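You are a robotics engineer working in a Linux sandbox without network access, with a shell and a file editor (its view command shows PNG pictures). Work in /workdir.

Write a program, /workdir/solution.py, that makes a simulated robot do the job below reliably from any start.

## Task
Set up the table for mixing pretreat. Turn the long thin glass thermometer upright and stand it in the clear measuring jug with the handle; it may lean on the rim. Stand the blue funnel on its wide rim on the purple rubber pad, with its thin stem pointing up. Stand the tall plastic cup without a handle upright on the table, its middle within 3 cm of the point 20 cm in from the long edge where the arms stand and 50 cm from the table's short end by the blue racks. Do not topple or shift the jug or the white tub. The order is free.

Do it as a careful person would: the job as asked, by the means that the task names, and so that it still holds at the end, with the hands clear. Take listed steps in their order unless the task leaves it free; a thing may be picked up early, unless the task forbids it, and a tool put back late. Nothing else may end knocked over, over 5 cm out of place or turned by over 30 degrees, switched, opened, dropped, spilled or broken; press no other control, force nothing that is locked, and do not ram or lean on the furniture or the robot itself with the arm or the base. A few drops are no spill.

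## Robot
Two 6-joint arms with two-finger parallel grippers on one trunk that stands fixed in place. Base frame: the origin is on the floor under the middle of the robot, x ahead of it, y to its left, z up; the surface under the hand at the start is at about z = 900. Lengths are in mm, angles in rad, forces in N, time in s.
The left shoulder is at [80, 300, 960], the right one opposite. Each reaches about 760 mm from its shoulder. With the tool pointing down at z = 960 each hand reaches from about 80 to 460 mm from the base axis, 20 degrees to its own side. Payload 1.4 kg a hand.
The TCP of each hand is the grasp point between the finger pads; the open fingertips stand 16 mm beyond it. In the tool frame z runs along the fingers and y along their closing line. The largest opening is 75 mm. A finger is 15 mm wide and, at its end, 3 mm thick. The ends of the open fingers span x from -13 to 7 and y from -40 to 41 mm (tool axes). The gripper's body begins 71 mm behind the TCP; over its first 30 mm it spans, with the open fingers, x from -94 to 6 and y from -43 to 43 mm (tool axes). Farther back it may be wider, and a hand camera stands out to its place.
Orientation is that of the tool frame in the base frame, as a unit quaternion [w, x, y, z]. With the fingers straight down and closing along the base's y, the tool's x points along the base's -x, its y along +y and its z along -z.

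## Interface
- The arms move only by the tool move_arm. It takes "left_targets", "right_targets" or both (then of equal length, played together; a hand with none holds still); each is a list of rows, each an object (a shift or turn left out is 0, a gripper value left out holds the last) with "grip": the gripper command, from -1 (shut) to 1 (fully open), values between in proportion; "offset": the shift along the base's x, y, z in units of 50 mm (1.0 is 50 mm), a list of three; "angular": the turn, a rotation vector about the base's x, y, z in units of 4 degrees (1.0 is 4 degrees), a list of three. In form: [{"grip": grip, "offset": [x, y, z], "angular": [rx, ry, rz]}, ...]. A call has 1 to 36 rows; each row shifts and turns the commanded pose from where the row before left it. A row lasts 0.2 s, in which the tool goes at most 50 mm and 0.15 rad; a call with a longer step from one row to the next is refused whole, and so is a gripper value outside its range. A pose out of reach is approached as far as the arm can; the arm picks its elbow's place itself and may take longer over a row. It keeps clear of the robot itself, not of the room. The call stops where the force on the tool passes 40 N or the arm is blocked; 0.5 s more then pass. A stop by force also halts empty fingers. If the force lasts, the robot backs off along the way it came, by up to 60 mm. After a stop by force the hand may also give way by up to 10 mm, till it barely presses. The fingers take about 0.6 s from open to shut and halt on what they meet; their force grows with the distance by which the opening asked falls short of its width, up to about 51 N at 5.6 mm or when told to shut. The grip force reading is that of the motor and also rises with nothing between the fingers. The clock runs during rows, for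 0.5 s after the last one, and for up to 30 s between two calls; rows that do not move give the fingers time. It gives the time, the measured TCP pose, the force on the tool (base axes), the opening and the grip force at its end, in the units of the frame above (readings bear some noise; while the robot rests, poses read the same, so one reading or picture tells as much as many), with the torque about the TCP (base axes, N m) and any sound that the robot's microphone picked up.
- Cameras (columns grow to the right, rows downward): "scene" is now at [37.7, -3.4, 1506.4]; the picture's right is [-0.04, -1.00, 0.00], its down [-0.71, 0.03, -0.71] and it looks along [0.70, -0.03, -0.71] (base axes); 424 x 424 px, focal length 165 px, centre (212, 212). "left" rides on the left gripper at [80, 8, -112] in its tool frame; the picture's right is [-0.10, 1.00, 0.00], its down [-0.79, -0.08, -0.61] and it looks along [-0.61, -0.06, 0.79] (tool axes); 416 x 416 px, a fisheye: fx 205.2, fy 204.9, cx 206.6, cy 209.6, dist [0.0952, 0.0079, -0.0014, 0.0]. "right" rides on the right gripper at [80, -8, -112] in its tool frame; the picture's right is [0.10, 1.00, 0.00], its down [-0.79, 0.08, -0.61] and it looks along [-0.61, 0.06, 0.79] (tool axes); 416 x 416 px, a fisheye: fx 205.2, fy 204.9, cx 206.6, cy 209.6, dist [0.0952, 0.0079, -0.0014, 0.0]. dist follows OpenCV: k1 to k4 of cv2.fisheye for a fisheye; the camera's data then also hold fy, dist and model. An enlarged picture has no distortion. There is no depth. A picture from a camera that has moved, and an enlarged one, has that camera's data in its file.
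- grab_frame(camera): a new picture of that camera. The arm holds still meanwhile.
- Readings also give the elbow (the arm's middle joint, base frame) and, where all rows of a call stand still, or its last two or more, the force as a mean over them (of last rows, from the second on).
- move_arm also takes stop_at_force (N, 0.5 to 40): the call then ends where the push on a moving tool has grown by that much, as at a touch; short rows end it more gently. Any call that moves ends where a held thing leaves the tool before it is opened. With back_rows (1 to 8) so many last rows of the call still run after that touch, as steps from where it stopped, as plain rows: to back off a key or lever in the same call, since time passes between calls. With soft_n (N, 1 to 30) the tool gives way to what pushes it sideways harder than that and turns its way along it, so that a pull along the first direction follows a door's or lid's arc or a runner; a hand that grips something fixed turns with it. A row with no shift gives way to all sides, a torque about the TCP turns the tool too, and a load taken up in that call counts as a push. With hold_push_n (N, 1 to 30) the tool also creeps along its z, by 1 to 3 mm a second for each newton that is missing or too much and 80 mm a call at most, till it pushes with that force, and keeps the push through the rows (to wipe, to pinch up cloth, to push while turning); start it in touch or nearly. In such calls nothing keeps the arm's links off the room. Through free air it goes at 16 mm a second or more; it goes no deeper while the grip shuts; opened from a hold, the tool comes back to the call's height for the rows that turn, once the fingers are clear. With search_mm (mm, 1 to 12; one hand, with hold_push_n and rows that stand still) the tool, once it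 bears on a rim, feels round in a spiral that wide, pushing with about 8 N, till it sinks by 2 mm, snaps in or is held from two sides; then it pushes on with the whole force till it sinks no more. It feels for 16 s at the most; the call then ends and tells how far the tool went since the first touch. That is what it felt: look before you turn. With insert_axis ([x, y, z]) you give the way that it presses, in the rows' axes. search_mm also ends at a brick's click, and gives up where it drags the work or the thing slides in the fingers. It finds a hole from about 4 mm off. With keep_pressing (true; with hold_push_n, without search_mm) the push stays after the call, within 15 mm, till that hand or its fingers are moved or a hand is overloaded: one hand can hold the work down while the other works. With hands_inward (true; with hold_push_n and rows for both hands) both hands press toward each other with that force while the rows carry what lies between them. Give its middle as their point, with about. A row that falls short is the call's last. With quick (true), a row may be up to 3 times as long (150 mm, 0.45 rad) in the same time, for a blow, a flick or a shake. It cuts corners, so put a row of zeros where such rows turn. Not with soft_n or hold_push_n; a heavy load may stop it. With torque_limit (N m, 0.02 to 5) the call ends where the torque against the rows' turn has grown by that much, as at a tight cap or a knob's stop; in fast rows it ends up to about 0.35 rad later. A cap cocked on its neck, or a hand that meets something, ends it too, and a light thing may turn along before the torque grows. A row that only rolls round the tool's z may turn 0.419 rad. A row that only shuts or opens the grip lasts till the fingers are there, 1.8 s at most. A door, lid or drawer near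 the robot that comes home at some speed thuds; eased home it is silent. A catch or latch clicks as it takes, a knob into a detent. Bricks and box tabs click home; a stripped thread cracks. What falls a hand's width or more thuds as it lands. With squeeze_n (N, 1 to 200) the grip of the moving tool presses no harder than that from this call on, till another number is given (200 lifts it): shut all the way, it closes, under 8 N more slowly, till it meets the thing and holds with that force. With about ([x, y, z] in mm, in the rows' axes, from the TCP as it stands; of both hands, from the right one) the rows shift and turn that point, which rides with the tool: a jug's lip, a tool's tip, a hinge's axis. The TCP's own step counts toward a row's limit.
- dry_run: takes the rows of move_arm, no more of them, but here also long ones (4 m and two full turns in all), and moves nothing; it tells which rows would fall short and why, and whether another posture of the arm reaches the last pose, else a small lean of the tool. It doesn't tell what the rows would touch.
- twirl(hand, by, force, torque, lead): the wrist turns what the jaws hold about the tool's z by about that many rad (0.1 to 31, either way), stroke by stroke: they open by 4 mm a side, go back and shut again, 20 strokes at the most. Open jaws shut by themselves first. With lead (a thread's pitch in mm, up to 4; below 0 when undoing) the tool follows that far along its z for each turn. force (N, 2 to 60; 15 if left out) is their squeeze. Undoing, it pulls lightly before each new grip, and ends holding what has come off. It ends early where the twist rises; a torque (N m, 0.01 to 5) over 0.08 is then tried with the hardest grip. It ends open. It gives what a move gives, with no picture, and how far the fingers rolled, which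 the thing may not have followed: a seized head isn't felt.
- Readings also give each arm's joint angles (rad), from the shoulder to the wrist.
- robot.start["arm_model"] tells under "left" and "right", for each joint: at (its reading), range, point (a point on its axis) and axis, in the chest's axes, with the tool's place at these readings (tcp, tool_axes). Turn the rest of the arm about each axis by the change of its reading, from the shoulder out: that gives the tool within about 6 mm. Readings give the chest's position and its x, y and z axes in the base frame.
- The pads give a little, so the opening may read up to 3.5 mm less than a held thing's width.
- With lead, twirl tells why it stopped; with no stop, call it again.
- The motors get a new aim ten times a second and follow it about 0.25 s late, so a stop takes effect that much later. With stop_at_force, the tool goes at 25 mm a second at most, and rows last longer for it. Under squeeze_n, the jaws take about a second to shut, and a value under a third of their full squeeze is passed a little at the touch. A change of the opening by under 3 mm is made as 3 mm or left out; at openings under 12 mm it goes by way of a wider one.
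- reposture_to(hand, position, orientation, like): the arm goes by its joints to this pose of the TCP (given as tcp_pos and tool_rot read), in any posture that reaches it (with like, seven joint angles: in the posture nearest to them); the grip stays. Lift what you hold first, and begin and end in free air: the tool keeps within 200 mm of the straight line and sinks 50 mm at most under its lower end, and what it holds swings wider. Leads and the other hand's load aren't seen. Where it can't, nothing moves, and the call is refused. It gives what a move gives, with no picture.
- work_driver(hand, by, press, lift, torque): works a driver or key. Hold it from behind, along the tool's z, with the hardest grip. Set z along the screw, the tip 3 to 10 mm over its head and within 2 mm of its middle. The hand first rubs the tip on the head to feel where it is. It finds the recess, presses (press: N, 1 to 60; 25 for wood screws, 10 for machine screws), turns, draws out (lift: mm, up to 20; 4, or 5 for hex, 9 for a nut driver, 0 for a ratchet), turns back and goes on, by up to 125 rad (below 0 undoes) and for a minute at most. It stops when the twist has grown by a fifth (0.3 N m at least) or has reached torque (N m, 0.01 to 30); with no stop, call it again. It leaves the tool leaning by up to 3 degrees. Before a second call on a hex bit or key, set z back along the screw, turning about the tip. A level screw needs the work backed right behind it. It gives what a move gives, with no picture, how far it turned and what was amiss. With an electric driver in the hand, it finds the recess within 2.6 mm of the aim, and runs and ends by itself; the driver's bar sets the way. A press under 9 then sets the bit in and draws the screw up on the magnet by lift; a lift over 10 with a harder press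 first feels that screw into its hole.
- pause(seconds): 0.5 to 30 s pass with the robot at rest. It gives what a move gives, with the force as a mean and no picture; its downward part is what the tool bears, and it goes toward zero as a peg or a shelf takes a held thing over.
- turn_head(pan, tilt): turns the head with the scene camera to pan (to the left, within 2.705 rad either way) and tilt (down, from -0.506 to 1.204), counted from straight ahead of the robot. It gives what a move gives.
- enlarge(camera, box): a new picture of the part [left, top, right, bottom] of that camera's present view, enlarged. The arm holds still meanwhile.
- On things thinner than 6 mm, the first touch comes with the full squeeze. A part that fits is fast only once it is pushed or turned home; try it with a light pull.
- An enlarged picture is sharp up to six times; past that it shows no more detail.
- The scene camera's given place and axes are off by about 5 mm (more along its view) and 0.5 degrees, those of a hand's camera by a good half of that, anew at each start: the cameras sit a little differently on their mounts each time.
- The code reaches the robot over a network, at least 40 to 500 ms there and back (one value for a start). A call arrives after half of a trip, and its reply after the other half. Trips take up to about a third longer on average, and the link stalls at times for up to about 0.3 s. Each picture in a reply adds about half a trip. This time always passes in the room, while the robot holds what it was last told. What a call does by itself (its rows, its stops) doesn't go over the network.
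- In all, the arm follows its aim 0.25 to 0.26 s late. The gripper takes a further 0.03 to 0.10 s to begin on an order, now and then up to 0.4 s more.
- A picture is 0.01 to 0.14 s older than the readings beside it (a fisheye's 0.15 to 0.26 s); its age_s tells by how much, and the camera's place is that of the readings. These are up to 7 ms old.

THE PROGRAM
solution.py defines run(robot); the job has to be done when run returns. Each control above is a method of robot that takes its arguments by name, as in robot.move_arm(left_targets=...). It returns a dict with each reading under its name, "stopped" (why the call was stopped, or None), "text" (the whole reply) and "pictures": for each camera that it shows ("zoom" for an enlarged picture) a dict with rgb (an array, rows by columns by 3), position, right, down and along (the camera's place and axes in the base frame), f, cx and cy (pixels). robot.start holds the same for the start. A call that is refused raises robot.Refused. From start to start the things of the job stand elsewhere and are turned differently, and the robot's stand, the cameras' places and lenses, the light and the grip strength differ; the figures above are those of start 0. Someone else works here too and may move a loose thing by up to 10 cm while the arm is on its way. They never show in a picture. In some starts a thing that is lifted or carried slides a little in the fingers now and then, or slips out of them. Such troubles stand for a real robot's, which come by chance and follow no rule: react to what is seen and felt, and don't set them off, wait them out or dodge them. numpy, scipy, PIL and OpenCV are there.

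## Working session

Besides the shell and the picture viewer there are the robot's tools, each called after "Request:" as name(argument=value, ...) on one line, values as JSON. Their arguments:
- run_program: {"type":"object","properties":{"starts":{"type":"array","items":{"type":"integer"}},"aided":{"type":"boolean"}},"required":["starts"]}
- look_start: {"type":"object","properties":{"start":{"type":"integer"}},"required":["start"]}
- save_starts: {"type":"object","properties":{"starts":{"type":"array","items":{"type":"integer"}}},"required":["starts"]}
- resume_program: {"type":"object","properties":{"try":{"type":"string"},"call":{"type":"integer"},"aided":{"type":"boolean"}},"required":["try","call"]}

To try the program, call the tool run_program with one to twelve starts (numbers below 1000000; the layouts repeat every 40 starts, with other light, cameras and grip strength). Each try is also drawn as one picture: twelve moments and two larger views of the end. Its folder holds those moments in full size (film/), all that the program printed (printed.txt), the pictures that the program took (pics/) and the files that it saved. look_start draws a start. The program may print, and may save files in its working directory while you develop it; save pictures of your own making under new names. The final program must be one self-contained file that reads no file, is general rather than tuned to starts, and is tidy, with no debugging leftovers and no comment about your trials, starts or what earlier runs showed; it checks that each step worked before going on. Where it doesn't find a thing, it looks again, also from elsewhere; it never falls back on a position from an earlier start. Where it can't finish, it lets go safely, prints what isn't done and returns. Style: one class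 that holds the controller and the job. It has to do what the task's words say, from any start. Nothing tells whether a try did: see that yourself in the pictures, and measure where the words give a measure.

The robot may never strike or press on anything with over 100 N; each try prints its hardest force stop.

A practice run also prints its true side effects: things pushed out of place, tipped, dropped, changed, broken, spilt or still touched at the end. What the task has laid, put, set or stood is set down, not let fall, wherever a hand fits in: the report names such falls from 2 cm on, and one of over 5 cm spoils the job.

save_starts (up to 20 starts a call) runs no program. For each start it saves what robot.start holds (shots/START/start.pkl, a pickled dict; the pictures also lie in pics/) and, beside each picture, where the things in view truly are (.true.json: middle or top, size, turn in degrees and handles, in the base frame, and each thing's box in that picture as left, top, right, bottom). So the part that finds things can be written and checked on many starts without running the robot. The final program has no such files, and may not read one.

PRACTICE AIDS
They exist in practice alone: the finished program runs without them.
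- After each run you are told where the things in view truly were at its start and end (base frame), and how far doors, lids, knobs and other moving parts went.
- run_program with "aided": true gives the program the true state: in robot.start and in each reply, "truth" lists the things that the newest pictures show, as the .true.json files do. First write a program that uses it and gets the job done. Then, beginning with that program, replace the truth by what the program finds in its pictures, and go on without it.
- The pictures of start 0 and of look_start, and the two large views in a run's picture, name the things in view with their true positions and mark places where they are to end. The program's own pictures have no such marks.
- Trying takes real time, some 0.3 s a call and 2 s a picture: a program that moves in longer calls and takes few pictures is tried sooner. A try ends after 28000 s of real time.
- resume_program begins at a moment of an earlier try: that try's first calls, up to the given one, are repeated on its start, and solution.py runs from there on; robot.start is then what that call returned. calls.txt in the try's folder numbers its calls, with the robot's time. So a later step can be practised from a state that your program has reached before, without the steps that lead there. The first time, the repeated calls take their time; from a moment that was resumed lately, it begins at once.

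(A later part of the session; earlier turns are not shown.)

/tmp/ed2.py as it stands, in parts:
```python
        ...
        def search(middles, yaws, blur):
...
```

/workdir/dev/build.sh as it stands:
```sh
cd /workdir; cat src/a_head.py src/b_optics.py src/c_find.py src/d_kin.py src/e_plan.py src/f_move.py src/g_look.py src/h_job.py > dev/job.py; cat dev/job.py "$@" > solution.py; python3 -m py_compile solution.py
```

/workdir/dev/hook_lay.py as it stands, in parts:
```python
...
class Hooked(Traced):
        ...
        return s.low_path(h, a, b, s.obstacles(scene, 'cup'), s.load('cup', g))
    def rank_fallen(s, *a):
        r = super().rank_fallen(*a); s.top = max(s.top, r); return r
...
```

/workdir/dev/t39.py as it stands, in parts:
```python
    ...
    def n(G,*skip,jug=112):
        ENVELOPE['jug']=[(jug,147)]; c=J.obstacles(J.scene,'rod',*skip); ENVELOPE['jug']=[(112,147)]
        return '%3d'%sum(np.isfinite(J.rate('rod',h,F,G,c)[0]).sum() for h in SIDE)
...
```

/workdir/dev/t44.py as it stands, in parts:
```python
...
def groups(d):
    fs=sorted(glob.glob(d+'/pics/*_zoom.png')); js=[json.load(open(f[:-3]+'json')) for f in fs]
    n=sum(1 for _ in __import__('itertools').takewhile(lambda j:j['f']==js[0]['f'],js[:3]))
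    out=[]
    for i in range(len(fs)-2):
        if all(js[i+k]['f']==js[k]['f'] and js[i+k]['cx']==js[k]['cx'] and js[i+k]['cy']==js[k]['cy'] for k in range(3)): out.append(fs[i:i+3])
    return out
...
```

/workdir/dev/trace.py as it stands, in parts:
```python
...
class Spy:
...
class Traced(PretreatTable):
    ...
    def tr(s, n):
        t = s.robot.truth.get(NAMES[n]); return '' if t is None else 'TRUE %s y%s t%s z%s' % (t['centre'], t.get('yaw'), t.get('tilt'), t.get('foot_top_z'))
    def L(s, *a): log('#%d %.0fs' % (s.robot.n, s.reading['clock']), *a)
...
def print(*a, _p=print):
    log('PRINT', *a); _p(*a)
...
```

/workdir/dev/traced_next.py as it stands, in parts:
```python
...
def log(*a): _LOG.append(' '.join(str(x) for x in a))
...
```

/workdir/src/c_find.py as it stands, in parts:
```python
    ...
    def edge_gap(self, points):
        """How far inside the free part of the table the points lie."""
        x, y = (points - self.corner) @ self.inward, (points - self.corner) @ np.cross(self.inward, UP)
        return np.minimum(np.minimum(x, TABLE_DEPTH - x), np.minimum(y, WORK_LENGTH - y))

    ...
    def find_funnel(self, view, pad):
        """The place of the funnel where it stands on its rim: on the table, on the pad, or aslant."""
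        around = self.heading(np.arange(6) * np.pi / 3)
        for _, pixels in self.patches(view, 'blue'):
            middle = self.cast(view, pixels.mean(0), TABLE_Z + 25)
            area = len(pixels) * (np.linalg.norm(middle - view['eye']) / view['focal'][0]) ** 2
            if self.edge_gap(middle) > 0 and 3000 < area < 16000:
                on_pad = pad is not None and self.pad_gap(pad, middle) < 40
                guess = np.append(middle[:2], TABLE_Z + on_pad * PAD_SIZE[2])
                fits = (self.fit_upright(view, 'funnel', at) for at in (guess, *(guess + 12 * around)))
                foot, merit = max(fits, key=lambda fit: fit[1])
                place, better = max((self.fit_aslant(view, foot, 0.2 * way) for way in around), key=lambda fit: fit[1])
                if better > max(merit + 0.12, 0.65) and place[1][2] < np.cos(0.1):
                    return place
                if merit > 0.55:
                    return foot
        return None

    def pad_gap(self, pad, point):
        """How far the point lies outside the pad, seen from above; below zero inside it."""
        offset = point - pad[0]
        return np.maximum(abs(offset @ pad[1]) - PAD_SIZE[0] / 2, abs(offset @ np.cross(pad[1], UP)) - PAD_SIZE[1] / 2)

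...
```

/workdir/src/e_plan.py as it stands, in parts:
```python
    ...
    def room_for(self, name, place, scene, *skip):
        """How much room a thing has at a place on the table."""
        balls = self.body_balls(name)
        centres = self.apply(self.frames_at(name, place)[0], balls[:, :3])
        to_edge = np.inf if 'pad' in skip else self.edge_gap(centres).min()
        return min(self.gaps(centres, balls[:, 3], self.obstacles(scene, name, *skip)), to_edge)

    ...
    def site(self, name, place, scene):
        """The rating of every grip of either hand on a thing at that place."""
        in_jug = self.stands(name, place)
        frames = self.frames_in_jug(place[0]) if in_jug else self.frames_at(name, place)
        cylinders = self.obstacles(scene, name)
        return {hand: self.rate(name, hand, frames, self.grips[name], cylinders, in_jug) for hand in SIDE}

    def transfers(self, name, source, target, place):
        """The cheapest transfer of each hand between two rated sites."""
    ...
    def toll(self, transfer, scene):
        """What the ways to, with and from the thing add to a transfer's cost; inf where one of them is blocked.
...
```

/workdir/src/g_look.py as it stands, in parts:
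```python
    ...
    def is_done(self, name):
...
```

```bash
cd /workdir && sed -i 's/place\[1\]\[2\] < np.cos(0.1)/place[1][2] < np.cos(0.07)/' src/c_find.py && cat > dev/hook_edge.py <<'E'

class Hooked(Traced):
    lays = 0; LAYS = 3
    def survey(s):
        super().survey(); s.L('  funnel', s.tr('funnel'))
    def choose(s, names):
        if not s.is_done('funnel'): return super().choose(('funnel',)) if 'funnel' in names else None
        if s.lays >= s.LAYS: return None
        rng = np.random.default_rng(int(abs(s.reading['left_tcp_pos'][0] * 1000 + s.reading['clock'] * 10))); pad = s.scene['pad']; src = s.site('funnel', s.scene['funnel'], s.scene)
        for k in range(3000):
            place = pad[0] + np.append(rng.uniform(-130, 130, 2), 0)
            if not 0 < s.pad_gap(pad, place) < 35 or s.room_for('funnel', place, s.scene, 'pad') < 25 or s.edge_gap(place) < 75: continue
            for t in s.transfers('funnel', src, s.site('funnel', place, s.scene), place):
                if t['cost'] < 8 and np.isfinite(s.toll(t, s.scene)):
                    s.lays += 1; s.L('LAY gap %.0f' % s.pad_gap(pad, place)); return t
        return None
    def work(s):
        done = s.is_done
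        return super().work()
def run(robot):
    try: Hooked(Spy(robot)).run()
    finally:
        open('log.txt', 'w').write('\n'.join(_LOG) + '\n'); pickle.dump(_VIEWS, open('views.pkl', 'wb')); pickle.dump(_STATES, open('states.pkl', 'wb'))
E
sh dev/build.sh dev/trace.py
```

```text
(no output)
```

Request:
resume_program(try="079_start6095", call=55, aided=true)

```text
start 6095: the program ran to its end; ended at 445 s after 167 calls; force stops 0; side effects: none; picture: runs/080_start6095/film.png
truly, at the start (base frame, mm): lab thermometer middle [469.0, 17.0, 905.0], turned -121.0 degrees; measuring jug middle [655.0, -335.0, 972.0], turned 70.0 degrees; funnel middle [788.0, -82.0, 962.0], turned 58.0 degrees; rubber pad middle [579.0, 265.0, 906.0], turned 39.0 degrees; plastic cup middle [746.0, 116.0, 970.0], turned 175.0 degrees; white table far end top [680.0, -120.0, 900.0], turned 0.0 degrees; white ink tub middle [1025.0, -9.0, 954.0], turned 68.0 degrees; sleeve hoop middle [427.0, -704.0, 989.0], turned -16.0 degrees; sleeve hoop middle [443.0, -710.0, 974.0], turned 0.0 degrees; bar clamp middle [322.0, -904.0, 791.0], turned 0.0 degrees
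truly, at the end (base frame, mm): lab thermometer middle [598.0, -350.0, 1053.0], turned -177.0 degrees; measuring jug middle [655.0, -335.0, 972.0], turned 70.0 degrees; funnel middle [581.0, 271.0, 974.0], turned 96.0 degrees; rubber pad middle [579.0, 265.0, 906.0], turned 39.0 degrees; plastic cup middle [499.0, -105.0, 970.0], turned 115.0 degrees; white ink tub middle [1025.0, -9.0, 954.0], turned 68.0 degrees; sleeve hoop middle [427.0, -704.0, 989.0], turned -16.0 degrees; sleeve hoop middle [443.0, -710.0, 974.0], turned 0.0 degrees
truly, parts that move: second cuff lock turns from 0 (shut) to 100 (open) degrees: -1 at the start, -1 to -1 on the way, -1 at the end
Moving the rod: the right arm stopped: stopped in row 6 (right hand): the held thing left the tool; the commanded pose is now the measured one
The table is set.
```

```bash
cd /workdir && grep -v "settle" runs/080_start6095/log.txt | sed -n 3,14p | cut -c1-230; sh dev/build.sh dev/trace.py dev/hook_edge.py
```

```text
#22 164s SURVEY {'pad': [578, 264, 912, 77, 64, 0], 'rod': [544, 147, 905, -51, -86, 0], 'funnel': [570, 227, 911, 2, -19, 98], 'cup': [733, 190, 900], 'jug': [650, -352, 900], 'tub': [1025, -10, 900]} []
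#22 164s MAKE funnel left cost 0.3 tilt 32 [ -1.7   0.  107.1] to [578.  264.4 912. ]
#25 190s   sight [-0.3  0.5 -0.3  0.9 -0.9  3.4] [-0.9  0.9] [86. 99. 78.] tcp moves [-0.3  0.4 -1.3] TRUE [573.0, 224.0, 974.0] y81.0 t11 z[897.0, 1051.0]
#27 193s   sight [-0.3  0.5 -0.3  0.9 -0.7  3.6] [-0.3  1.8] [84. 97. 77.] tcp moves [ 0.1 -0.8  0.1] TRUE [573.0, 224.0, 974.0] y81.0 t11 z[897.0, 1051.0]
#31 202s   shut w 16.3 16.7
#34 204s   held [ 0  0  4 -2 -1 87] True foot [552.5 231.8 960.4] tilt 10 w 16.3 TRUE [555.0, 226.0, 1022.0] y85.0 t10 z[948.0, 1097.0]
#36 207s   held [-1  0  0 -1  0 88] True foot [561.3 265.5 955.7] tilt 1 w 16.3 TRUE [562.0, 272.0, 1017.0] y95.0 t0 z[954.0, 1080.0]
#39 213s     touch True [ 576.8  263.7 1014.9] err [ 0.6 -0.6 -0.4] calls 2
#47 223s SURVEY {'pad': [577, 263, 912, 81, 59, 0], 'rod': [544, 147, 905, -51, -86, 0], 'funnel': [583, 262, 912], 'cup': [733, 190, 900], 'jug': [648, -351, 900], 'tub': [1025, -10, 900]} ['funnel']
#47 223s MAKE rod right cost 0.6 tilt 75 [208.4  -0.   12.6] to [ 590.2 -178.8  905.    -0.9    0.5    0. ]
#50 241s   sight [-0.  -1.5  1.3 -0.6 -1.4 -1. ] [-0.2  0.1] ['red', 'yellow'] [68.] tcp moves [-0.6 -0.7 -3.4] TRUE [469.0, 17.0, 905.0] y-121.0 t0 z[900.0, 911.0]
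#53 243s   sight [-0.  -1.4  1.2 -0.5 -1.4 -1.1] [1.  0.5] ['yellow'] [69.] tcp moves [-0.1 -0.1 -0.3] TRUE [469.0, 17.0, 905.0] y-121.0 t0 z[900.0, 911.0]
```

Request:
run_program(starts=[1,8,13,21], aided=true)

```text
start 1: the program ran to its end; ended at 339 s after 203 calls; force stops 0; side effects: none; picture: runs/081_start1/film.png
truly, at the start (base frame, mm): lab thermometer middle [433.0, -57.0, 905.0], turned -91.0 degrees; measuring jug middle [575.0, -323.0, 972.0], turned -55.0 degrees; funnel middle [743.0, 10.0, 962.0], turned 103.0 degrees; rubber pad middle [491.0, 287.0, 906.0], turned -82.0 degrees; plastic cup middle [678.0, 287.0, 970.0], turned 92.0 degrees; white table far end top [780.0, -120.0, 900.0], turned 0.0 degrees; white ink tub middle [951.0, 19.0, 954.0], turned 156.0 degrees
truly, at the end (base frame, mm): lab thermometer middle [433.0, -57.0, 905.0], turned -91.0 degrees; measuring jug middle [575.0, -323.0, 972.0], turned -55.0 degrees; funnel middle [481.0, 286.0, 974.0], turned 154.0 degrees; rubber pad middle [491.0, 287.0, 906.0], turned -82.0 degrees; plastic cup middle [678.0, 287.0, 970.0], turned 92.0 degrees; white table far end top [780.0, -120.0, 900.0], turned 0.0 degrees; white ink tub middle [951.0, 19.0, 954.0], turned 156.0 degrees
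Not done: the cup does not stand on its spot; the thermometer does not stand in the jug

start 8: the program ran to its end; ended at 293 s after 200 calls; force stops 0; side effects: none; picture: runs/081_start8/film.png
truly, at the start (base frame, mm): lab thermometer middle [436.0, 44.0, 905.0], turned -96.0 degrees; measuring jug middle [476.0, -279.0, 972.0], turned 24.0 degrees; funnel middle [592.0, 67.0, 962.0], turned -132.0 degrees; rubber pad middle [468.0, 299.0, 906.0], turned -88.0 degrees; plastic cup middle [691.0, 306.0, 970.0], turned -5.0 degrees; white table far end top [680.0, -20.0, 900.0], turned 0.0 degrees; white ink tub middle [826.0, 200.0, 954.0], turned 177.0 degrees; sleeve hoop middle [427.0, -604.0, 989.0], turned -16.0 degrees; sleeve hoop middle [443.0, -610.0, 974.0], turned 0.0 degrees; bar clamp middle [322.0, -804.0, 791.0], turned 0.0 degrees; sleeve platen middle [473.0, -809.0, 941.0], turned 0.0 degrees
truly, at the end (base frame, mm): lab thermometer middle [436.0, 44.0, 905.0], turned -96.0 degrees; measuring jug middle [476.0, -279.0, 972.0], turned 24.0 degrees; funnel middle [461.0, 292.0, 974.0], turned -117.0 degrees; rubber pad middle [469.0, 299.0, 906.0], turned -88.0 degrees; plastic cup middle [691.0, 306.0, 970.0], turned -5.0 degrees; white table far end top [680.0, -20.0, 900.0], turned 0.0 degrees; white ink tub middle [826.0, 200.0, 954.0], turned 177.0 degrees; sleeve hoop middle [427.0, -604.0, 989.0], turned -16.0 degrees; bar clamp middle [322.0, -804.0, 791.0], turned 0.0 degrees; sleeve hoop middle [443.0, -610.0, 974.0], turned 0.0 degrees
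Not done: the cup does not stand on its spot; the thermometer does not stand in the jug

start 13: the program ran to its end; ended at 331 s after 201 calls; force stops 0; side effects: none; picture: runs/081_start13/film.png
truly, at the start (base frame, mm): lab thermometer middle [532.0, -48.0, 905.0], turned -99.0 degrees; measuring jug middle [392.0, -288.0, 972.0], turned -65.0 degrees; funnel middle [670.0, 63.0, 962.0], turned 118.0 degrees; rubber pad middle [469.0, 284.0, 906.0], turned -12.0 degrees; plastic cup middle [718.0, 253.0, 970.0], turned -66.0 degrees; white table far end top [680.0, -20.0, 900.0], turned 0.0 degrees; white ink tub middle [860.0, 177.0, 954.0], turned -11.0 degrees; sleeve hoop middle [427.0, -604.0, 989.0], turned -16.0 degrees; sleeve hoop middle [443.0, -610.0, 974.0], turned 0.0 degrees; bar clamp middle [322.0, -804.0, 791.0], turned 0.0 degrees; sleeve platen middle [473.0, -809.0, 941.0], turned 0.0 degrees; clamp jaw middle [259.0, -804.0, 774.0], slid to 0.5 (shut 0.0, open -105.0)
truly, at the end (base frame, mm): lab thermometer middle [532.0, -48.0, 905.0], turned -99.0 degrees; measuring jug middle [392.0, -288.0, 972.0], turned -65.0 degrees; funnel middle [462.0, 288.0, 974.0], turned 130.0 degrees; rubber pad middle [469.0, 284.0, 906.0], turned -12.0 degrees; plastic cup middle [718.0, 253.0, 970.0], turned -66.0 degrees; white table far end top [680.0, -20.0, 900.0], turned 0.0 degrees; white ink tub middle [860.0, 177.0, 954.0], turned -11.0 degrees; sleeve hoop middle [427.0, -604.0, 989.0], turned -16.0 degrees; bar clamp middle [322.0, -804.0, 791.0], turned 0.0 degrees; sleeve hoop middle [443.0, -610.0, 974.0], turned 0.0 degrees
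truly, parts that move: clamp jaw slides from 0 (shut) to -105 (open) mm: 0.5 at the start, 0.5 to 0.5 on the way, 0.5 at the end
Not done: the cup does not stand on its spot; the thermometer does not stand in the jug

start 21: the program ran to its end; ended at 297 s after 207 calls; force stops 0; side effects: none; picture: runs/081_start21/film.png
truly, at the start (base frame, mm): lab thermometer middle [442.0, -6.0, 905.0], turned 20.0 degrees; measuring jug middle [460.0, -264.0, 972.0], turned -32.0 degrees; funnel middle [605.0, 178.0, 962.0], turned 132.0 degrees; rubber pad middle [428.0, 306.0, 906.0], turned 85.0 degrees; plastic cup middle [689.0, 353.0, 970.0], turned 137.0 degrees; white table far end top [680.0, -70.0, 900.0], turned 0.0 degrees; white ink tub middle [776.0, 71.0, 954.0], turned -90.0 degrees; sleeve hoop middle [427.0, -654.0, 989.0], turned -16.0 degrees; sleeve hoop middle [443.0, -660.0, 974.0], turned 0.0 degrees; bar clamp middle [322.0, -854.0, 791.0], turned 0.0 degrees
truly, at the end (base frame, mm): lab thermometer middle [442.0, -6.0, 905.0], turned 20.0 degrees; measuring jug middle [460.0, -264.0, 972.0], turned -32.0 degrees; funnel middle [427.0, 306.0, 974.0], turned 159.0 degrees; rubber pad middle [428.0, 306.0, 906.0], turned 85.0 degrees; plastic cup middle [689.0, 353.0, 970.0], turned 137.0 degrees; white table far end top [680.0, -70.0, 900.0], turned 0.0 degrees; white ink tub middle [776.0, 71.0, 954.0], turned -90.0 degrees; sleeve hoop middle [427.0, -654.0, 989.0], turned -16.0 degrees; sleeve hoop middle [443.0, -660.0, 974.0], turned 0.0 degrees; bar clamp middle [322.0, -854.0, 791.0], turned 0.0 degrees
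Not done: the cup does not stand on its spot; the thermometer does not stand in the jug
```

```bash
cd /workdir && for s in 1 8 13 21; do echo "== $s"; python3 - <<E
import re
L=open('runs/081_start$s/log.txt').read().split('\n')
for i,l in enumerate(L):
    if 'LAY' in l: print(l, end=' -> ')
    if 'PRINT' in l and 'Not done' not in l: print(l)
    if 'SURVEY' in l:
        f=re.search(r"'funnel': (\[.*?\])",l); t=re.search(r'TRUE (\[.*?\]) y\S+ (t\S+)',L[i+1]); 
        if f and (f.group(1).count(',')>2 or "['funnel']" not in l) : print(f.group(1), t.groups() if t else '', end=' ')
        else: print('| done', t.group(2) if t else '')
E
done
```

```text
== 1
[739, 0, 900] ('[743.0, 10.0, 962.0]', 't0') | done t0
#53 93s LAY gap 9 -> [521, 208, 907, 6, -11, 99] ('[526.0, 208.0, 971.0]', 't8') | done t0
#103 174s LAY gap 12 -> [515, 204, 908, 6, -12, 99] ('[518.0, 204.0, 971.0]', 't8') | done t0
#152 253s LAY gap 31 -> [516, 187, 907, 4, -12, 99] ('[518.0, 187.0, 970.0]', 't7') | done t0
== 8
[596, 77, 900] ('[592.0, 67.0, 962.0]', 't0') | done t0
#46 73s LAY gap 34 -> [393, 355, 907, -13, 2, 99] ('[387.0, 343.0, 969.0]', 't7') | done t0
#95 142s LAY gap 11 -> [450, 387, 908, -7, 12, 99] ('[448.0, 379.0, 971.0]', 't8') | done t0
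#148 216s LAY gap 33 -> [482, 405, 911, 8, 17, 98] ('[487.0, 400.0, 970.0]', 't7') | done t0
== 13
[675, 53, 900] ('[670.0, 63.0, 962.0]', 't0') | done t0
#48 85s LAY gap 15 -> [500, 328, 914, 10, 22, 97] ('[497.0, 345.0, 971.0]', 't10') | done t0
#100 166s LAY gap 14 -> [541, 225, 907, 6, -10, 99] ('[542.0, 228.0, 970.0]', 't7') | done t0
#152 250s LAY gap 3 -> [416, 245, 910, -9, -14, 99] ('[408.0, 247.0, 971.0]', 't8') | done t0
== 21
[617, 162, 900] ('[605.0, 178.0, 962.0]', 't0') | done t0
#49 73s LAY gap 22 -> [491, 193, 906, 6, -9, 99] ('[484.0, 204.0, 970.0]', 't6') | done t0
#100 147s LAY gap 21 -> [505, 317, 907, 13, -2, 99] ('[499.0, 329.0, 971.0]', 't8') | done t0
#155 224s LAY gap 18 -> [506, 334, 912] ('[495.0, 350.0, 971.0]', 't7') | done t0
```

```bash
cd /workdir && python3 - <<'E'
for f in ('dev/hook_lay.py','dev/hook_knock.py'):
    s=open(f).read()
    a=s.index('    def rank_fallen'); b=s.index('    def survey')
    open(f,'w').write(s[:a]+s[b:])
E
sh dev/build.sh dev/trace.py dev/hook_knock.py
```

```text
(no output)
```

Request:
run_program(starts=[2,15], aided=true)

```text
start 2: the program ran to its end; ended at 819 s after 500 calls; force stops 0; side effects: none; picture: runs/082_start2/film.png
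truly, at the start (base frame, mm): lab thermometer middle [666.0, -251.0, 905.0], turned 178.0 degrees; measuring jug middle [452.0, -507.0, 972.0], turned -53.0 degrees; funnel middle [681.0, -100.0, 962.0], turned 97.0 degrees; rubber pad middle [541.0, 85.0, 906.0], turned 104.0 degrees; plastic cup middle [815.0, 185.0, 970.0], turned 56.0 degrees; white table far end top [680.0, -220.0, 900.0], turned 0.0 degrees; white ink tub middle [920.0, -127.0, 954.0], turned 86.0 degrees; sleeve hoop middle [427.0, -804.0, 989.0], turned -16.0 degrees; sleeve hoop middle [443.0, -810.0, 974.0], turned 0.0 degrees
truly, at the end (base frame, mm): lab thermometer middle [666.0, -251.0, 905.0], turned 178.0 degrees; measuring jug middle [452.0, -507.0, 972.0], turned -53.0 degrees; funnel middle [683.0, -104.0, 962.0], turned 97.0 degrees; rubber pad middle [541.0, 85.0, 906.0], turned 104.0 degrees; plastic cup middle [504.0, -193.0, 970.0], turned -125.0 degrees; white table far end top [680.0, -220.0, 900.0], turned 0.0 degrees; white ink tub middle [920.0, -127.0, 954.0], turned 86.0 degrees
Not done: the funnel does not stand on the pad; the thermometer does not stand in the jug

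start 15: the program ran to its end; ended at 442 s after 214 calls; force stops 0; side effects: none; picture: runs/082_start15/film.png
truly, at the start (base frame, mm): lab thermometer middle [469.0, 17.0, 905.0], turned -121.0 degrees; measuring jug middle [655.0, -335.0, 972.0], turned 70.0 degrees; funnel middle [788.0, -82.0, 962.0], turned 58.0 degrees; rubber pad middle [579.0, 265.0, 906.0], turned 39.0 degrees; plastic cup middle [746.0, 116.0, 970.0], turned 175.0 degrees; white table far end top [680.0, -120.0, 900.0], turned 0.0 degrees; white ink tub middle [1025.0, -9.0, 954.0], turned 68.0 degrees; sleeve hoop middle [427.0, -704.0, 989.0], turned -16.0 degrees; sleeve hoop middle [443.0, -710.0, 974.0], turned 0.0 degrees; bar clamp middle [322.0, -904.0, 791.0], turned 0.0 degrees
truly, at the end (base frame, mm): lab thermometer middle [469.0, 17.0, 905.0], turned -121.0 degrees; measuring jug middle [655.0, -335.0, 972.0], turned 70.0 degrees; funnel middle [784.0, -107.0, 962.0], turned 62.0 degrees; rubber pad middle [579.0, 265.0, 906.0], turned 39.0 degrees; plastic cup middle [510.0, -105.0, 970.0], turned -142.0 degrees; white table far end top [680.0, -120.0, 900.0], turned 0.0 degrees; white ink tub middle [1025.0, -9.0, 954.0], turned 68.0 degrees; sleeve hoop middle [427.0, -704.0, 989.0], turned -16.0 degrees
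Not done: the funnel does not stand on the pad; the thermometer does not stand in the jug
```

```bash
cd /workdir && for s in 2 15; do echo "== $s"; grep -E "KNOCK|MAKE|PRINT|  cup |SURVEY" runs/082_start$s/log.txt | sed -n '/KNOCK/,$p' | sed -E "s/SURVEY.*'funnel': (\[[^]]*\]).*'cup': (\[[^]]*\]).*/S funnel \1 cup \2/" | cut -c1-130; done; grep -E "SURVEY" runs/082_start15/log.txt | head -3 | sed -E "s/SURVEY.*'funnel': (\[[^]]*\]).*/\1/"
```

```text
== 2
#190 345s KNOCK right toward 106
#213 363s S funnel [682, -112, 900] cup [481, -160, 935, -31, 95, 10]
#213 363s   cup TRUE [463.0, -99.0, 941.0] y19.0 t84 z[878.0, 1005.0]
#213 363s MAKE cup left cost 1.8 tilt 26 [ -0.1 -47.1 138.2] to [ 498.  -186.8  900. ]
#294 509s S funnel [682, -112, 900] cup [502, -189, 900]
#294 509s   cup TRUE [503.0, -191.0, 970.0] y-54.0 t0 z[900.0, 1040.0]
#294 509s KNOCK right toward 108
#317 528s S funnel [682, -112, 900] cup [512, -153, 935, 10, 99, 10]
#317 528s   cup TRUE [528.0, -91.0, 941.0] y-9.0 t84 z[870.0, 1012.0]
#317 528s MAKE cup left cost 1.2 tilt 26 [ -0.1 -47.1 138.2] to [ 498.  -186.8  900. ]
#397 664s S funnel [682, -112, 900] cup [508, -203, 900]
#397 664s   cup TRUE [510.0, -205.0, 970.0] y-79.0 t0 z[900.0, 1040.0]
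#397 664s KNOCK right toward 122
#420 683s S funnel [682, -112, 900] cup [494, -170, 935, -16, 98, 10]
#420 683s   cup TRUE [487.0, -105.0, 941.0] y-148.0 t84 z[875.0, 1006.0]
#420 683s MAKE cup right cost 1.2 tilt 32 [ -1.8 -47.  137. ] to [ 498.  -186.8  900. ]
#500 819s S funnel [682, -112, 900] cup [503, -191, 900]
#500 819s   cup TRUE [504.0, -193.0, 970.0] y-125.0 t0 z[900.0, 1040.0]
PRINT Not done: the funnel does not stand on the pad; the thermometer does not stand in the jug
== 15
#76 160s KNOCK left toward 57
#99 186s S funnel [781, -119, 900] cup [528, -79, 935, 74, 67, 10]
#99 186s   cup TRUE [580.0, -31.0, 941.0] y108.0 t84 z[876.0, 1007.0]
#99 186s MAKE cup left cost 2.3 tilt 26 [ -0.1 -47.1 138.2] to [ 501.4 -105.1  900. ]
#129 270s S funnel [781, -119, 900] cup [510, -106, 900]
#129 270s   cup TRUE [509.0, -104.0, 970.0] y38.0 t0 z[900.0, 1040.0]
#129 270s KNOCK right toward 16
#139 292s S funnel [781, -119, 900] cup [583, -80, 900]
#139 292s   cup TRUE [583.0, -78.0, 970.0] y37.0 t0 z[900.0, 1040.0]
#139 292s MAKE cup right cost 0.1 tilt 40 [ -4.4 -47.1 138.3] to [ 501.4 -105.1  900. ]
#166 337s S funnel [781, -119, 900] cup [507, -103, 900]
#166 337s   cup TRUE [506.0, -101.0, 970.0] y26.0 t0 z[900.0, 1040.0]
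#166 337s KNOCK left toward 28
#189 362s S funnel [781, -119, 900] cup [485, -40, 935, 58, 81, 10]
#189 362s   cup TRUE [524.0, 20.0, 941.0] y-44.0 t84 z[866.0, 1015.0]
#189 362s MAKE cup left cost 1.0 tilt 32 [ -1.8 -47.  137. ] to [ 501.4 -105.1  900. ]
#214 441s S funnel [781, -119, 900] cup [511, -107, 900]
#214 441s   cup TRUE [510.0, -105.0, 970.0] y-142.0 t0 z[900.0, 1040.0]
PRINT Not done: the funnel does not stand on the pad; the thermometer does not stand in the jug
#22 39s [784, -93, 900]
#36 74s [784, -93, 900]
#50 107s [781, -119, 900]
```

```bash
cd /workdir && sh dev/build.sh && cp solution.py clean_083.py && rm -rf src_bak_083 && cp -r src src_bak_083 && python3 - <<'E'
import ast,re,collections
s=open('/workdir/solution.py').read(); t=ast.parse(s)
cls=[n for n in t.body if isinstance(n,ast.ClassDef)]
names=[n.name for n in cls[0].body if isinstance(n,ast.FunctionDef)]
print(len(cls),'class',len(names),'methods', [n for n,c in collections.Counter(names).items() if c>1])
print('unused methods',[n for n in names if len(re.findall(r'\b'+n+r'\b',s))<2])
used=set(re.findall(r'self\.(\w+)\(',s)); print('undefined',used-set(names))
consts=[x.id for n in t.body if isinstance(n,ast.Assign) for tg in n.targets for x in ast.walk(tg) if isinstance(x,ast.Name)]
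print('unused consts',[n for n in consts if len(re.findall(r'\b'+n+r'\b',s))<2])
print('long',[i+1 for i,l in enumerate(s.split('\n')) if len(l)>120])
print([l.strip() for l in s.split('\n') if re.search(r'open\(|pickle|truth|trial|start \d',l)])
E
tail -5 solution.py
```

```text
1 class 174 methods []
unused methods ['__init__']
undefined {'Trouble'}
unused consts []
long []
[]
        print('Not done: ' + '; '.join(undone) if undone else 'The table is set.')


def run(robot):
    PretreatTable(robot).run()
```

Request:
run_program(starts=[6100,6101,6102,6103,6104,6105,6106,6107,6108,6109,6110,6111])

```text
start 6100: the program ran to its end; ended at 234 s after 120 calls; force stops 0; side effects: none; picture: runs/083_start6100/film.png
truly, at the start (base frame, mm): lab thermometer middle [470.0, -44.0, 905.0], turned 115.0 degrees; measuring jug middle [505.0, -457.0, 972.0], turned -134.0 degrees; funnel middle [647.0, -135.0, 962.0], turned -86.0 degrees; rubber pad middle [430.0, 204.0, 906.0], turned -112.0 degrees; plastic cup middle [714.0, 119.0, 970.0], turned -5.0 degrees; white table far end top [730.0, -170.0, 900.0], turned 0.0 degrees; white ink tub middle [886.0, 42.0, 954.0], turned 163.0 degrees
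truly, at the end (base frame, mm): lab thermometer middle [463.0, -447.0, 1053.0], turned -174.0 degrees; measuring jug middle [505.0, -457.0, 972.0], turned -134.0 degrees; funnel middle [438.0, 190.0, 974.0], turned -46.0 degrees; rubber pad middle [430.0, 204.0, 906.0], turned -112.0 degrees; plastic cup middle [561.0, -158.0, 970.0], turned -26.0 degrees; white ink tub middle [886.0, 42.0, 954.0], turned 163.0 degrees
The table is set.

start 6101: the program ran to its end; ended at 197 s after 116 calls; force stops 0; side effects: none; picture: runs/083_start6101/film.png
truly, at the start (base frame, mm): lab thermometer middle [442.0, -6.0, 905.0], turned 20.0 degrees; measuring jug middle [460.0, -264.0, 972.0], turned -32.0 degrees; funnel middle [605.0, 178.0, 962.0], turned 132.0 degrees; rubber pad middle [428.0, 306.0, 906.0], turned 85.0 degrees; plastic cup middle [689.0, 353.0, 970.0], turned 137.0 degrees; white table far end top [680.0, -70.0, 900.0], turned 0.0 degrees; white ink tub middle [776.0, 71.0, 954.0], turned -90.0 degrees; sleeve hoop middle [427.0, -654.0, 989.0], turned -16.0 degrees; sleeve hoop middle [443.0, -660.0, 974.0], turned 0.0 degrees; bar clamp middle [322.0, -854.0, 791.0], turned 0.0 degrees
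truly, at the end (base frame, mm): lab thermometer middle [417.0, -228.0, 1027.0], turned 125.0 degrees; measuring jug middle [460.0, -264.0, 972.0], turned -31.0 degrees; funnel middle [420.0, 305.0, 974.0], turned 146.0 degrees; rubber pad middle [428.0, 306.0, 906.0], turned 85.0 degrees; plastic cup middle [515.0, -45.0, 970.0], turned 97.0 degrees; white table far end top [680.0, -70.0, 900.0], turned 0.0 degrees; white ink tub middle [776.0, 71.0, 954.0], turned -90.0 degrees; sleeve hoop middle [427.0, -654.0, 989.0], turned -16.0 degrees; sleeve hoop middle [443.0, -660.0, 974.0], turned 0.0 degrees; bar clamp middle [322.0, -854.0, 791.0], turned 0.0 degrees
The table is set.

start 6102: the program ran to its end; ended at 431 s after 219 calls; force stops 0; side effects: none; picture: runs/083_start6102/film.png
truly, at the start (base frame, mm): lab thermometer middle [477.0, -67.0, 905.0], turned -118.0 degrees; measuring jug middle [547.0, -429.0, 972.0], turned -144.0 degrees; funnel middle [802.0, -131.0, 962.0], turned 79.0 degrees; rubber pad middle [477.0, 209.0, 906.0], turned -57.0 degrees; plastic cup middle [827.0, 170.0, 970.0], turned 42.0 degrees; white table far end top [780.0, -220.0, 900.0], turned 0.0 degrees; white ink tub middle [977.0, 41.0, 954.0], turned 60.0 degrees
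truly, at the end (base frame, mm): lab thermometer middle [508.0, -419.0, 1053.0], turned -173.0 degrees; measuring jug middle [547.0, -429.0, 972.0], turned -144.0 degrees; funnel middle [471.0, 218.0, 974.0], turned 123.0 degrees; rubber pad middle [477.0, 209.0, 906.0], turned -57.0 degrees; plastic cup middle [601.0, -199.0, 970.0], turned -13.0 degrees; white ink tub middle [977.0, 41.0, 954.0], turned 60.0 degrees
The table is set.

start 6103: the program ran to its end; ended at 431 s after 214 calls; force stops 0; side effects: none; picture: runs/083_start6103/film.png
truly, at the start (base frame, mm): lab thermometer middle [437.0, -204.0, 905.0], turned -132.0 degrees; measuring jug middle [501.0, -494.0, 972.0], turned -5.0 degrees; funnel middle [830.0, -271.0, 962.0], turned 62.0 degrees; rubber pad middle [516.0, 132.0, 906.0], turned -90.0 degrees; plastic cup middle [796.0, 115.0, 970.0], turned 32.0 degrees; white table far end top [680.0, -220.0, 900.0], turned 0.0 degrees; white ink tub middle [1006.0, -31.0, 954.0], turned 98.0 degrees; sleeve hoop middle [427.0, -804.0, 989.0], turned -16.0 degrees; sleeve hoop middle [443.0, -810.0, 974.0], turned 0.0 degrees
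truly, at the end (base frame, mm): lab thermometer middle [448.0, -479.0, 1027.0], turned 151.0 degrees; measuring jug middle [501.0, -494.0, 972.0], turned -5.0 degrees; funnel middle [515.0, 133.0, 974.0], turned 144.0 degrees; rubber pad middle [516.0, 132.0, 906.0], turned -90.0 degrees; plastic cup middle [507.0, -205.0, 970.0], turned -82.0 degrees; white table far end top [680.0, -220.0, 900.0], turned 0.0 degrees; white ink tub middle [1006.0, -31.0, 954.0], turned 98.0 degrees
Drawing the cup nearer: the left hand does not see the cup where it was
The table is set.

start 6104: the program ran to its end; ended at 483 s after 282 calls; force stops 0; side effects: none; picture: runs/083_start6104/film.png
truly, at the start (base frame, mm): lab thermometer middle [463.0, 9.0, 905.0], turned 77.0 degrees; measuring jug middle [662.0, -335.0, 972.0], turned -20.0 degrees; funnel middle [645.0, -52.0, 962.0], turned 96.0 degrees; rubber pad middle [619.0, 329.0, 906.0], turned -60.0 degrees; plastic cup middle [797.0, 325.0, 970.0], turned -170.0 degrees; white table far end top [780.0, -20.0, 900.0], turned 0.0 degrees; white ink tub middle [874.0, -20.0, 954.0], turned -131.0 degrees; sleeve hoop middle [527.0, -604.0, 989.0], turned -16.0 degrees; sleeve hoop middle [543.0, -610.0, 974.0], turned 0.0 degrees
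truly, at the end (base frame, mm): lab thermometer middle [612.0, -367.0, 1053.0], turned -128.0 degrees; measuring jug middle [662.0, -335.0, 972.0], turned -20.0 degrees; funnel middle [607.0, 325.0, 974.0], turned 139.0 degrees; rubber pad middle [619.0, 329.0, 906.0], turned -60.0 degrees; plastic cup middle [611.0, 3.0, 970.0], turned 97.0 degrees; white ink tub middle [874.0, -20.0, 954.0], turned -131.0 degrees
truly, parts that move: second cuff lock turns from 0 (shut) to 100 (open) degrees: -1 at the start, -1 to -1 on the way, -1 at the end
The table is set.

start 6105: the program ran to its end; ended at 284 s after 160 calls; force stops 0; side effects: none; picture: runs/083_start6105/film.png
truly, at the start (base frame, mm): lab thermometer middle [440.0, 57.0, 905.0], turned -119.0 degrees; measuring jug middle [614.0, -260.0, 972.0], turned 88.0 degrees; funnel middle [751.0, -17.0, 962.0], turned 68.0 degrees; rubber pad middle [562.0, 292.0, 906.0], turned -126.0 degrees; plastic cup middle [766.0, 395.0, 970.0], turned -133.0 degrees; white table far end top [680.0, -20.0, 900.0], turned 0.0 degrees; white ink tub middle [936.0, 2.0, 954.0], turned 94.0 degrees; sleeve hoop middle [427.0, -604.0, 989.0], turned -16.0 degrees; sleeve hoop middle [443.0, -610.0, 974.0], turned 0.0 degrees; bar clamp middle [322.0, -804.0, 791.0], turned 0.0 degrees; sleeve platen middle [473.0, -809.0, 941.0], turned 0.0 degrees
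truly, at the end (base frame, mm): lab thermometer middle [578.0, -313.0, 1053.0], turned -123.0 degrees; measuring jug middle [614.0, -260.0, 972.0], turned 88.0 degrees; funnel middle [553.0, 300.0, 974.0], turned 103.0 degrees; rubber pad middle [562.0, 292.0, 906.0], turned -126.0 degrees; plastic cup middle [501.0, 1.0, 970.0], turned -143.0 degrees; white table far end top [680.0, -20.0, 900.0], turned 0.0 degrees; white ink tub middle [936.0, 2.0, 954.0], turned 94.0 degrees; sleeve hoop middle [427.0, -604.0, 989.0], turned -16.0 degrees; bar clamp middle [322.0, -804.0, 791.0], turned 0.0 degrees; sleeve hoop middle [443.0, -610.0, 974.0], turned 0.0 degrees
truly, parts that move: second cuff lock turns from 0 (shut) to 100 (open) degrees: -1 at the start, -1 to -1 on the way, -1 at the end
The table is set.

start 6106: the program ran to its end; ended at 369 s after 214 calls; force stops 0; side effects: none; picture: runs/083_start6106/film.png
truly, at the start (base frame, mm): lab thermometer middle [478.0, 28.0, 905.0], turned 107.0 degrees; measuring jug middle [492.0, -340.0, 972.0], turned -122.0 degrees; funnel middle [683.0, -75.0, 962.0], turned -106.0 degrees; rubber pad middle [627.0, 180.0, 906.0], turned 128.0 degrees; plastic cup middle [831.0, 288.0, 970.0], turned -80.0 degrees; white table far end top [780.0, -120.0, 900.0], turned 0.0 degrees; white ink tub middle [932.0, -11.0, 954.0], turned -90.0 degrees
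truly, at the end (base frame, mm): lab thermometer middle [499.0, -276.0, 1053.0], turned 85.0 degrees; measuring jug middle [492.0, -340.0, 972.0], turned -122.0 degrees; funnel middle [629.0, 168.0, 974.0], turned -86.0 degrees; rubber pad middle [627.0, 180.0, 906.0], turned 128.0 degrees; plastic cup middle [600.0, -95.0, 970.0], turned -140.0 degrees; white ink tub middle [932.0, -11.0, 954.0], turned -90.0 degrees
The table is set.

start 6107: the program ran to its end; ended at 218 s after 121 calls; force stops 0; side effects: none; picture: runs/083_start6107/film.png
truly, at the start (base frame, mm): lab thermometer middle [421.0, -19.0, 905.0], turned 50.0 degrees; measuring jug middle [398.0, -258.0, 972.0], turned -100.0 degrees; funnel middle [666.0, -100.0, 962.0], turned -111.0 degrees; rubber pad middle [417.0, 231.0, 906.0], turned -67.0 degrees; plastic cup middle [625.0, 302.0, 970.0], turned -130.0 degrees; white table far end top [680.0, -20.0, 900.0], turned 0.0 degrees; white ink tub middle [783.0, 144.0, 954.0], turned 77.0 degrees; sleeve hoop middle [427.0, -604.0, 989.0], turned -16.0 degrees; sleeve hoop middle [443.0, -610.0, 974.0], turned 0.0 degrees; bar clamp middle [322.0, -804.0, 791.0], turned 0.0 degrees; sleeve platen middle [473.0, -809.0, 941.0], turned 0.0 degrees
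truly, at the end (base frame, mm): lab thermometer middle [393.0, -189.0, 1053.0], turned 102.0 degrees; measuring jug middle [398.0, -258.0, 972.0], turned -100.0 degrees; funnel middle [417.0, 223.0, 974.0], turned -60.0 degrees; rubber pad middle [417.0, 231.0, 906.0], turned -67.0 degrees; plastic cup middle [493.0, -4.0, 970.0], turned -160.0 degrees; white table far end top [680.0, -20.0, 900.0], turned 0.0 degrees; white ink tub middle [783.0, 144.0, 954.0], turned 77.0 degrees; sleeve hoop middle [427.0, -604.0, 989.0], turned -16.0 degrees; bar clamp middle [322.0, -804.0, 791.0], turned 0.0 degrees; sleeve hoop middle [443.0, -610.0, 974.0], turned 0.0 degrees
The table is set.

start 6108: the program ran to its end; ended at 368 s after 220 calls; force stops 0; side effects: none; picture: runs/083_start6108/film.png
truly, at the start (base frame, mm): lab thermometer middle [491.0, -91.0, 905.0], turned 48.0 degrees; measuring jug middle [668.0, -318.0, 972.0], turned 7.0 degrees; funnel middle [796.0, -84.0, 962.0], turned 141.0 degrees; rubber pad middle [566.0, 330.0, 906.0], turned 177.0 degrees; plastic cup middle [708.0, 95.0, 970.0], turned -114.0 degrees; white table far end top [730.0, -70.0, 900.0], turned 0.0 degrees; white ink tub middle [916.0, 133.0, 954.0], turned -178.0 degrees; sleeve hoop middle [477.0, -654.0, 989.0], turned -16.0 degrees; sleeve hoop middle [493.0, -660.0, 974.0], turned 0.0 degrees
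truly, at the end (base frame, mm): lab thermometer middle [618.0, -283.0, 1053.0], turned 129.0 degrees; measuring jug middle [668.0, -318.0, 972.0], turned 7.0 degrees; funnel middle [552.0, 319.0, 974.0], turned -154.0 degrees; rubber pad middle [566.0, 330.0, 906.0], turned 177.0 degrees; plastic cup middle [553.0, -67.0, 970.0], turned -127.0 degrees; white ink tub middle [916.0, 133.0, 954.0], turned -178.0 degrees; sleeve hoop middle [477.0, -654.0, 989.0], turned -16.0 degrees
truly, parts that move: second cuff lock turns from 0 (shut) to 100 (open) degrees: -1 at the start, -1 to -1 on the way, -1 at the end
The table is set.

start 6109: the program ran to its end; ended at 373 s after 213 calls; force stops 0; side effects: none; picture: runs/083_start6109/film.png
truly, at the start (base frame, mm): lab thermometer middle [537.0, 73.0, 905.0], turned -38.0 degrees; measuring jug middle [561.0, -325.0, 972.0], turned 147.0 degrees; funnel middle [770.0, 162.0, 962.0], turned -102.0 degrees; rubber pad middle [563.0, 322.0, 906.0], turned -37.0 degrees; plastic cup middle [772.0, 317.0, 970.0], turned 156.0 degrees; white table far end top [830.0, -70.0, 900.0], turned 0.0 degrees; white ink tub middle [966.0, 225.0, 954.0], turned 160.0 degrees
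truly, at the end (base frame, mm): lab thermometer middle [536.0, -368.0, 1053.0], turned -138.0 degrees; measuring jug middle [561.0, -325.0, 972.0], turned 147.0 degrees; funnel middle [563.0, 308.0, 974.0], turned -107.0 degrees; rubber pad middle [563.0, 322.0, 906.0], turned -37.0 degrees; plastic cup middle [656.0, -52.0, 970.0], turned 124.0 degrees; white ink tub middle [966.0, 225.0, 954.0], turned 160.0 degrees
Moving the funnel: no clear way for the left arm
The table is set.

start 6110: the program ran to its end; ended at 293 s after 163 calls; force stops 0; side effects: none; picture: runs/083_start6110/film.png
truly, at the start (base frame, mm): lab thermometer middle [511.0, 102.0, 905.0], turned 157.0 degrees; measuring jug middle [578.0, -228.0, 972.0], turned 166.0 degrees; funnel middle [746.0, 26.0, 962.0], turned 1.0 degrees; rubber pad middle [587.0, 327.0, 906.0], turned 92.0 degrees; plastic cup middle [758.0, 364.0, 970.0], turned 134.0 degrees; white table far end top [780.0, -20.0, 900.0], turned 0.0 degrees; white ink tub middle [938.0, -3.0, 954.0], turned 79.0 degrees; sleeve hoop middle [527.0, -604.0, 989.0], turned -16.0 degrees; sleeve hoop middle [543.0, -610.0, 974.0], turned 0.0 degrees
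truly, at the end (base frame, mm): lab thermometer middle [540.0, -235.0, 1053.0], turned -170.0 degrees; measuring jug middle [578.0, -228.0, 972.0], turned 166.0 degrees; funnel middle [601.0, 331.0, 974.0], turned 45.0 degrees; rubber pad middle [587.0, 327.0, 906.0], turned 92.0 degrees; plastic cup middle [608.0, -9.0, 970.0], turned 154.0 degrees; white ink tub middle [938.0, -3.0, 954.0], turned 79.0 degrees
The table is set.

start 6111: the program ran to its end; ended at 192 s after 114 calls; force stops 0; side effects: none; picture: runs/083_start6111/film.png
truly, at the start (base frame, mm): lab thermometer middle [417.0, -101.0, 905.0], turned 152.0 degrees; measuring jug middle [498.0, -327.0, 972.0], turned -51.0 degrees; funnel middle [672.0, 65.0, 962.0], turned -166.0 degrees; rubber pad middle [366.0, 274.0, 906.0], turned 174.0 degrees; plastic cup middle [652.0, 266.0, 970.0], turned 61.0 degrees; white table far end top [680.0, -120.0, 900.0], turned 0.0 degrees; white ink tub middle [854.0, 178.0, 954.0], turned 160.0 degrees; sleeve hoop middle [427.0, -704.0, 989.0], turned -16.0 degrees; sleeve hoop middle [443.0, -710.0, 974.0], turned 0.0 degrees
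truly, at the end (base frame, mm): lab thermometer middle [437.0, -315.0, 1053.0], turned -179.0 degrees; measuring jug middle [498.0, -327.0, 972.0], turned -51.0 degrees; funnel middle [349.0, 268.0, 974.0], turned -150.0 degrees; rubber pad middle [366.0, 274.0, 906.0], turned 175.0 degrees; plastic cup middle [492.0, -92.0, 970.0], turned 26.0 degrees; white table far end top [680.0, -120.0, 900.0], turned 0.0 degrees; white ink tub middle [854.0, 178.0, 954.0], turned 160.0 degrees; sleeve hoop middle [427.0, -704.0, 989.0], turned -16.0 degrees; sleeve hoop middle [443.0, -710.0, 974.0], turned 0.0 degrees
The table is set.
```

```bash
cd /workdir && cmp solution.py clean_083.py && echo same && wc -l solution.py && python3 -c "import ast;t=ast.parse(open('solution.py').read());print([ (type(n).__name__, getattr(n,'name','')) for n in t.body if isinstance(n,(ast.ClassDef,ast.FunctionDef))])" && grep -nE "open\(|pickle|imwrite|truth|np\.save|np\.load" solution.py; ls | tail -30
```

```text
same
2011 solution.py
[('ClassDef', 'PretreatTable'), ('FunctionDef', 'run')]
clean_076.py
clean_083.py
dev
m.png
pics
runs
sheet0.png
sheet1.png
sheet2.png
sheet3.png
shots
solution.py
src
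src_bak_017
src_bak_029
src_bak_032
src_bak_033
src_bak_035
src_bak_036
src_bak_040
src_bak_042
src_bak_048
src_bak_051
src_bak_053
src_bak_058
src_bak_067
src_bak_076
src_bak_083
start0
tab.py
```

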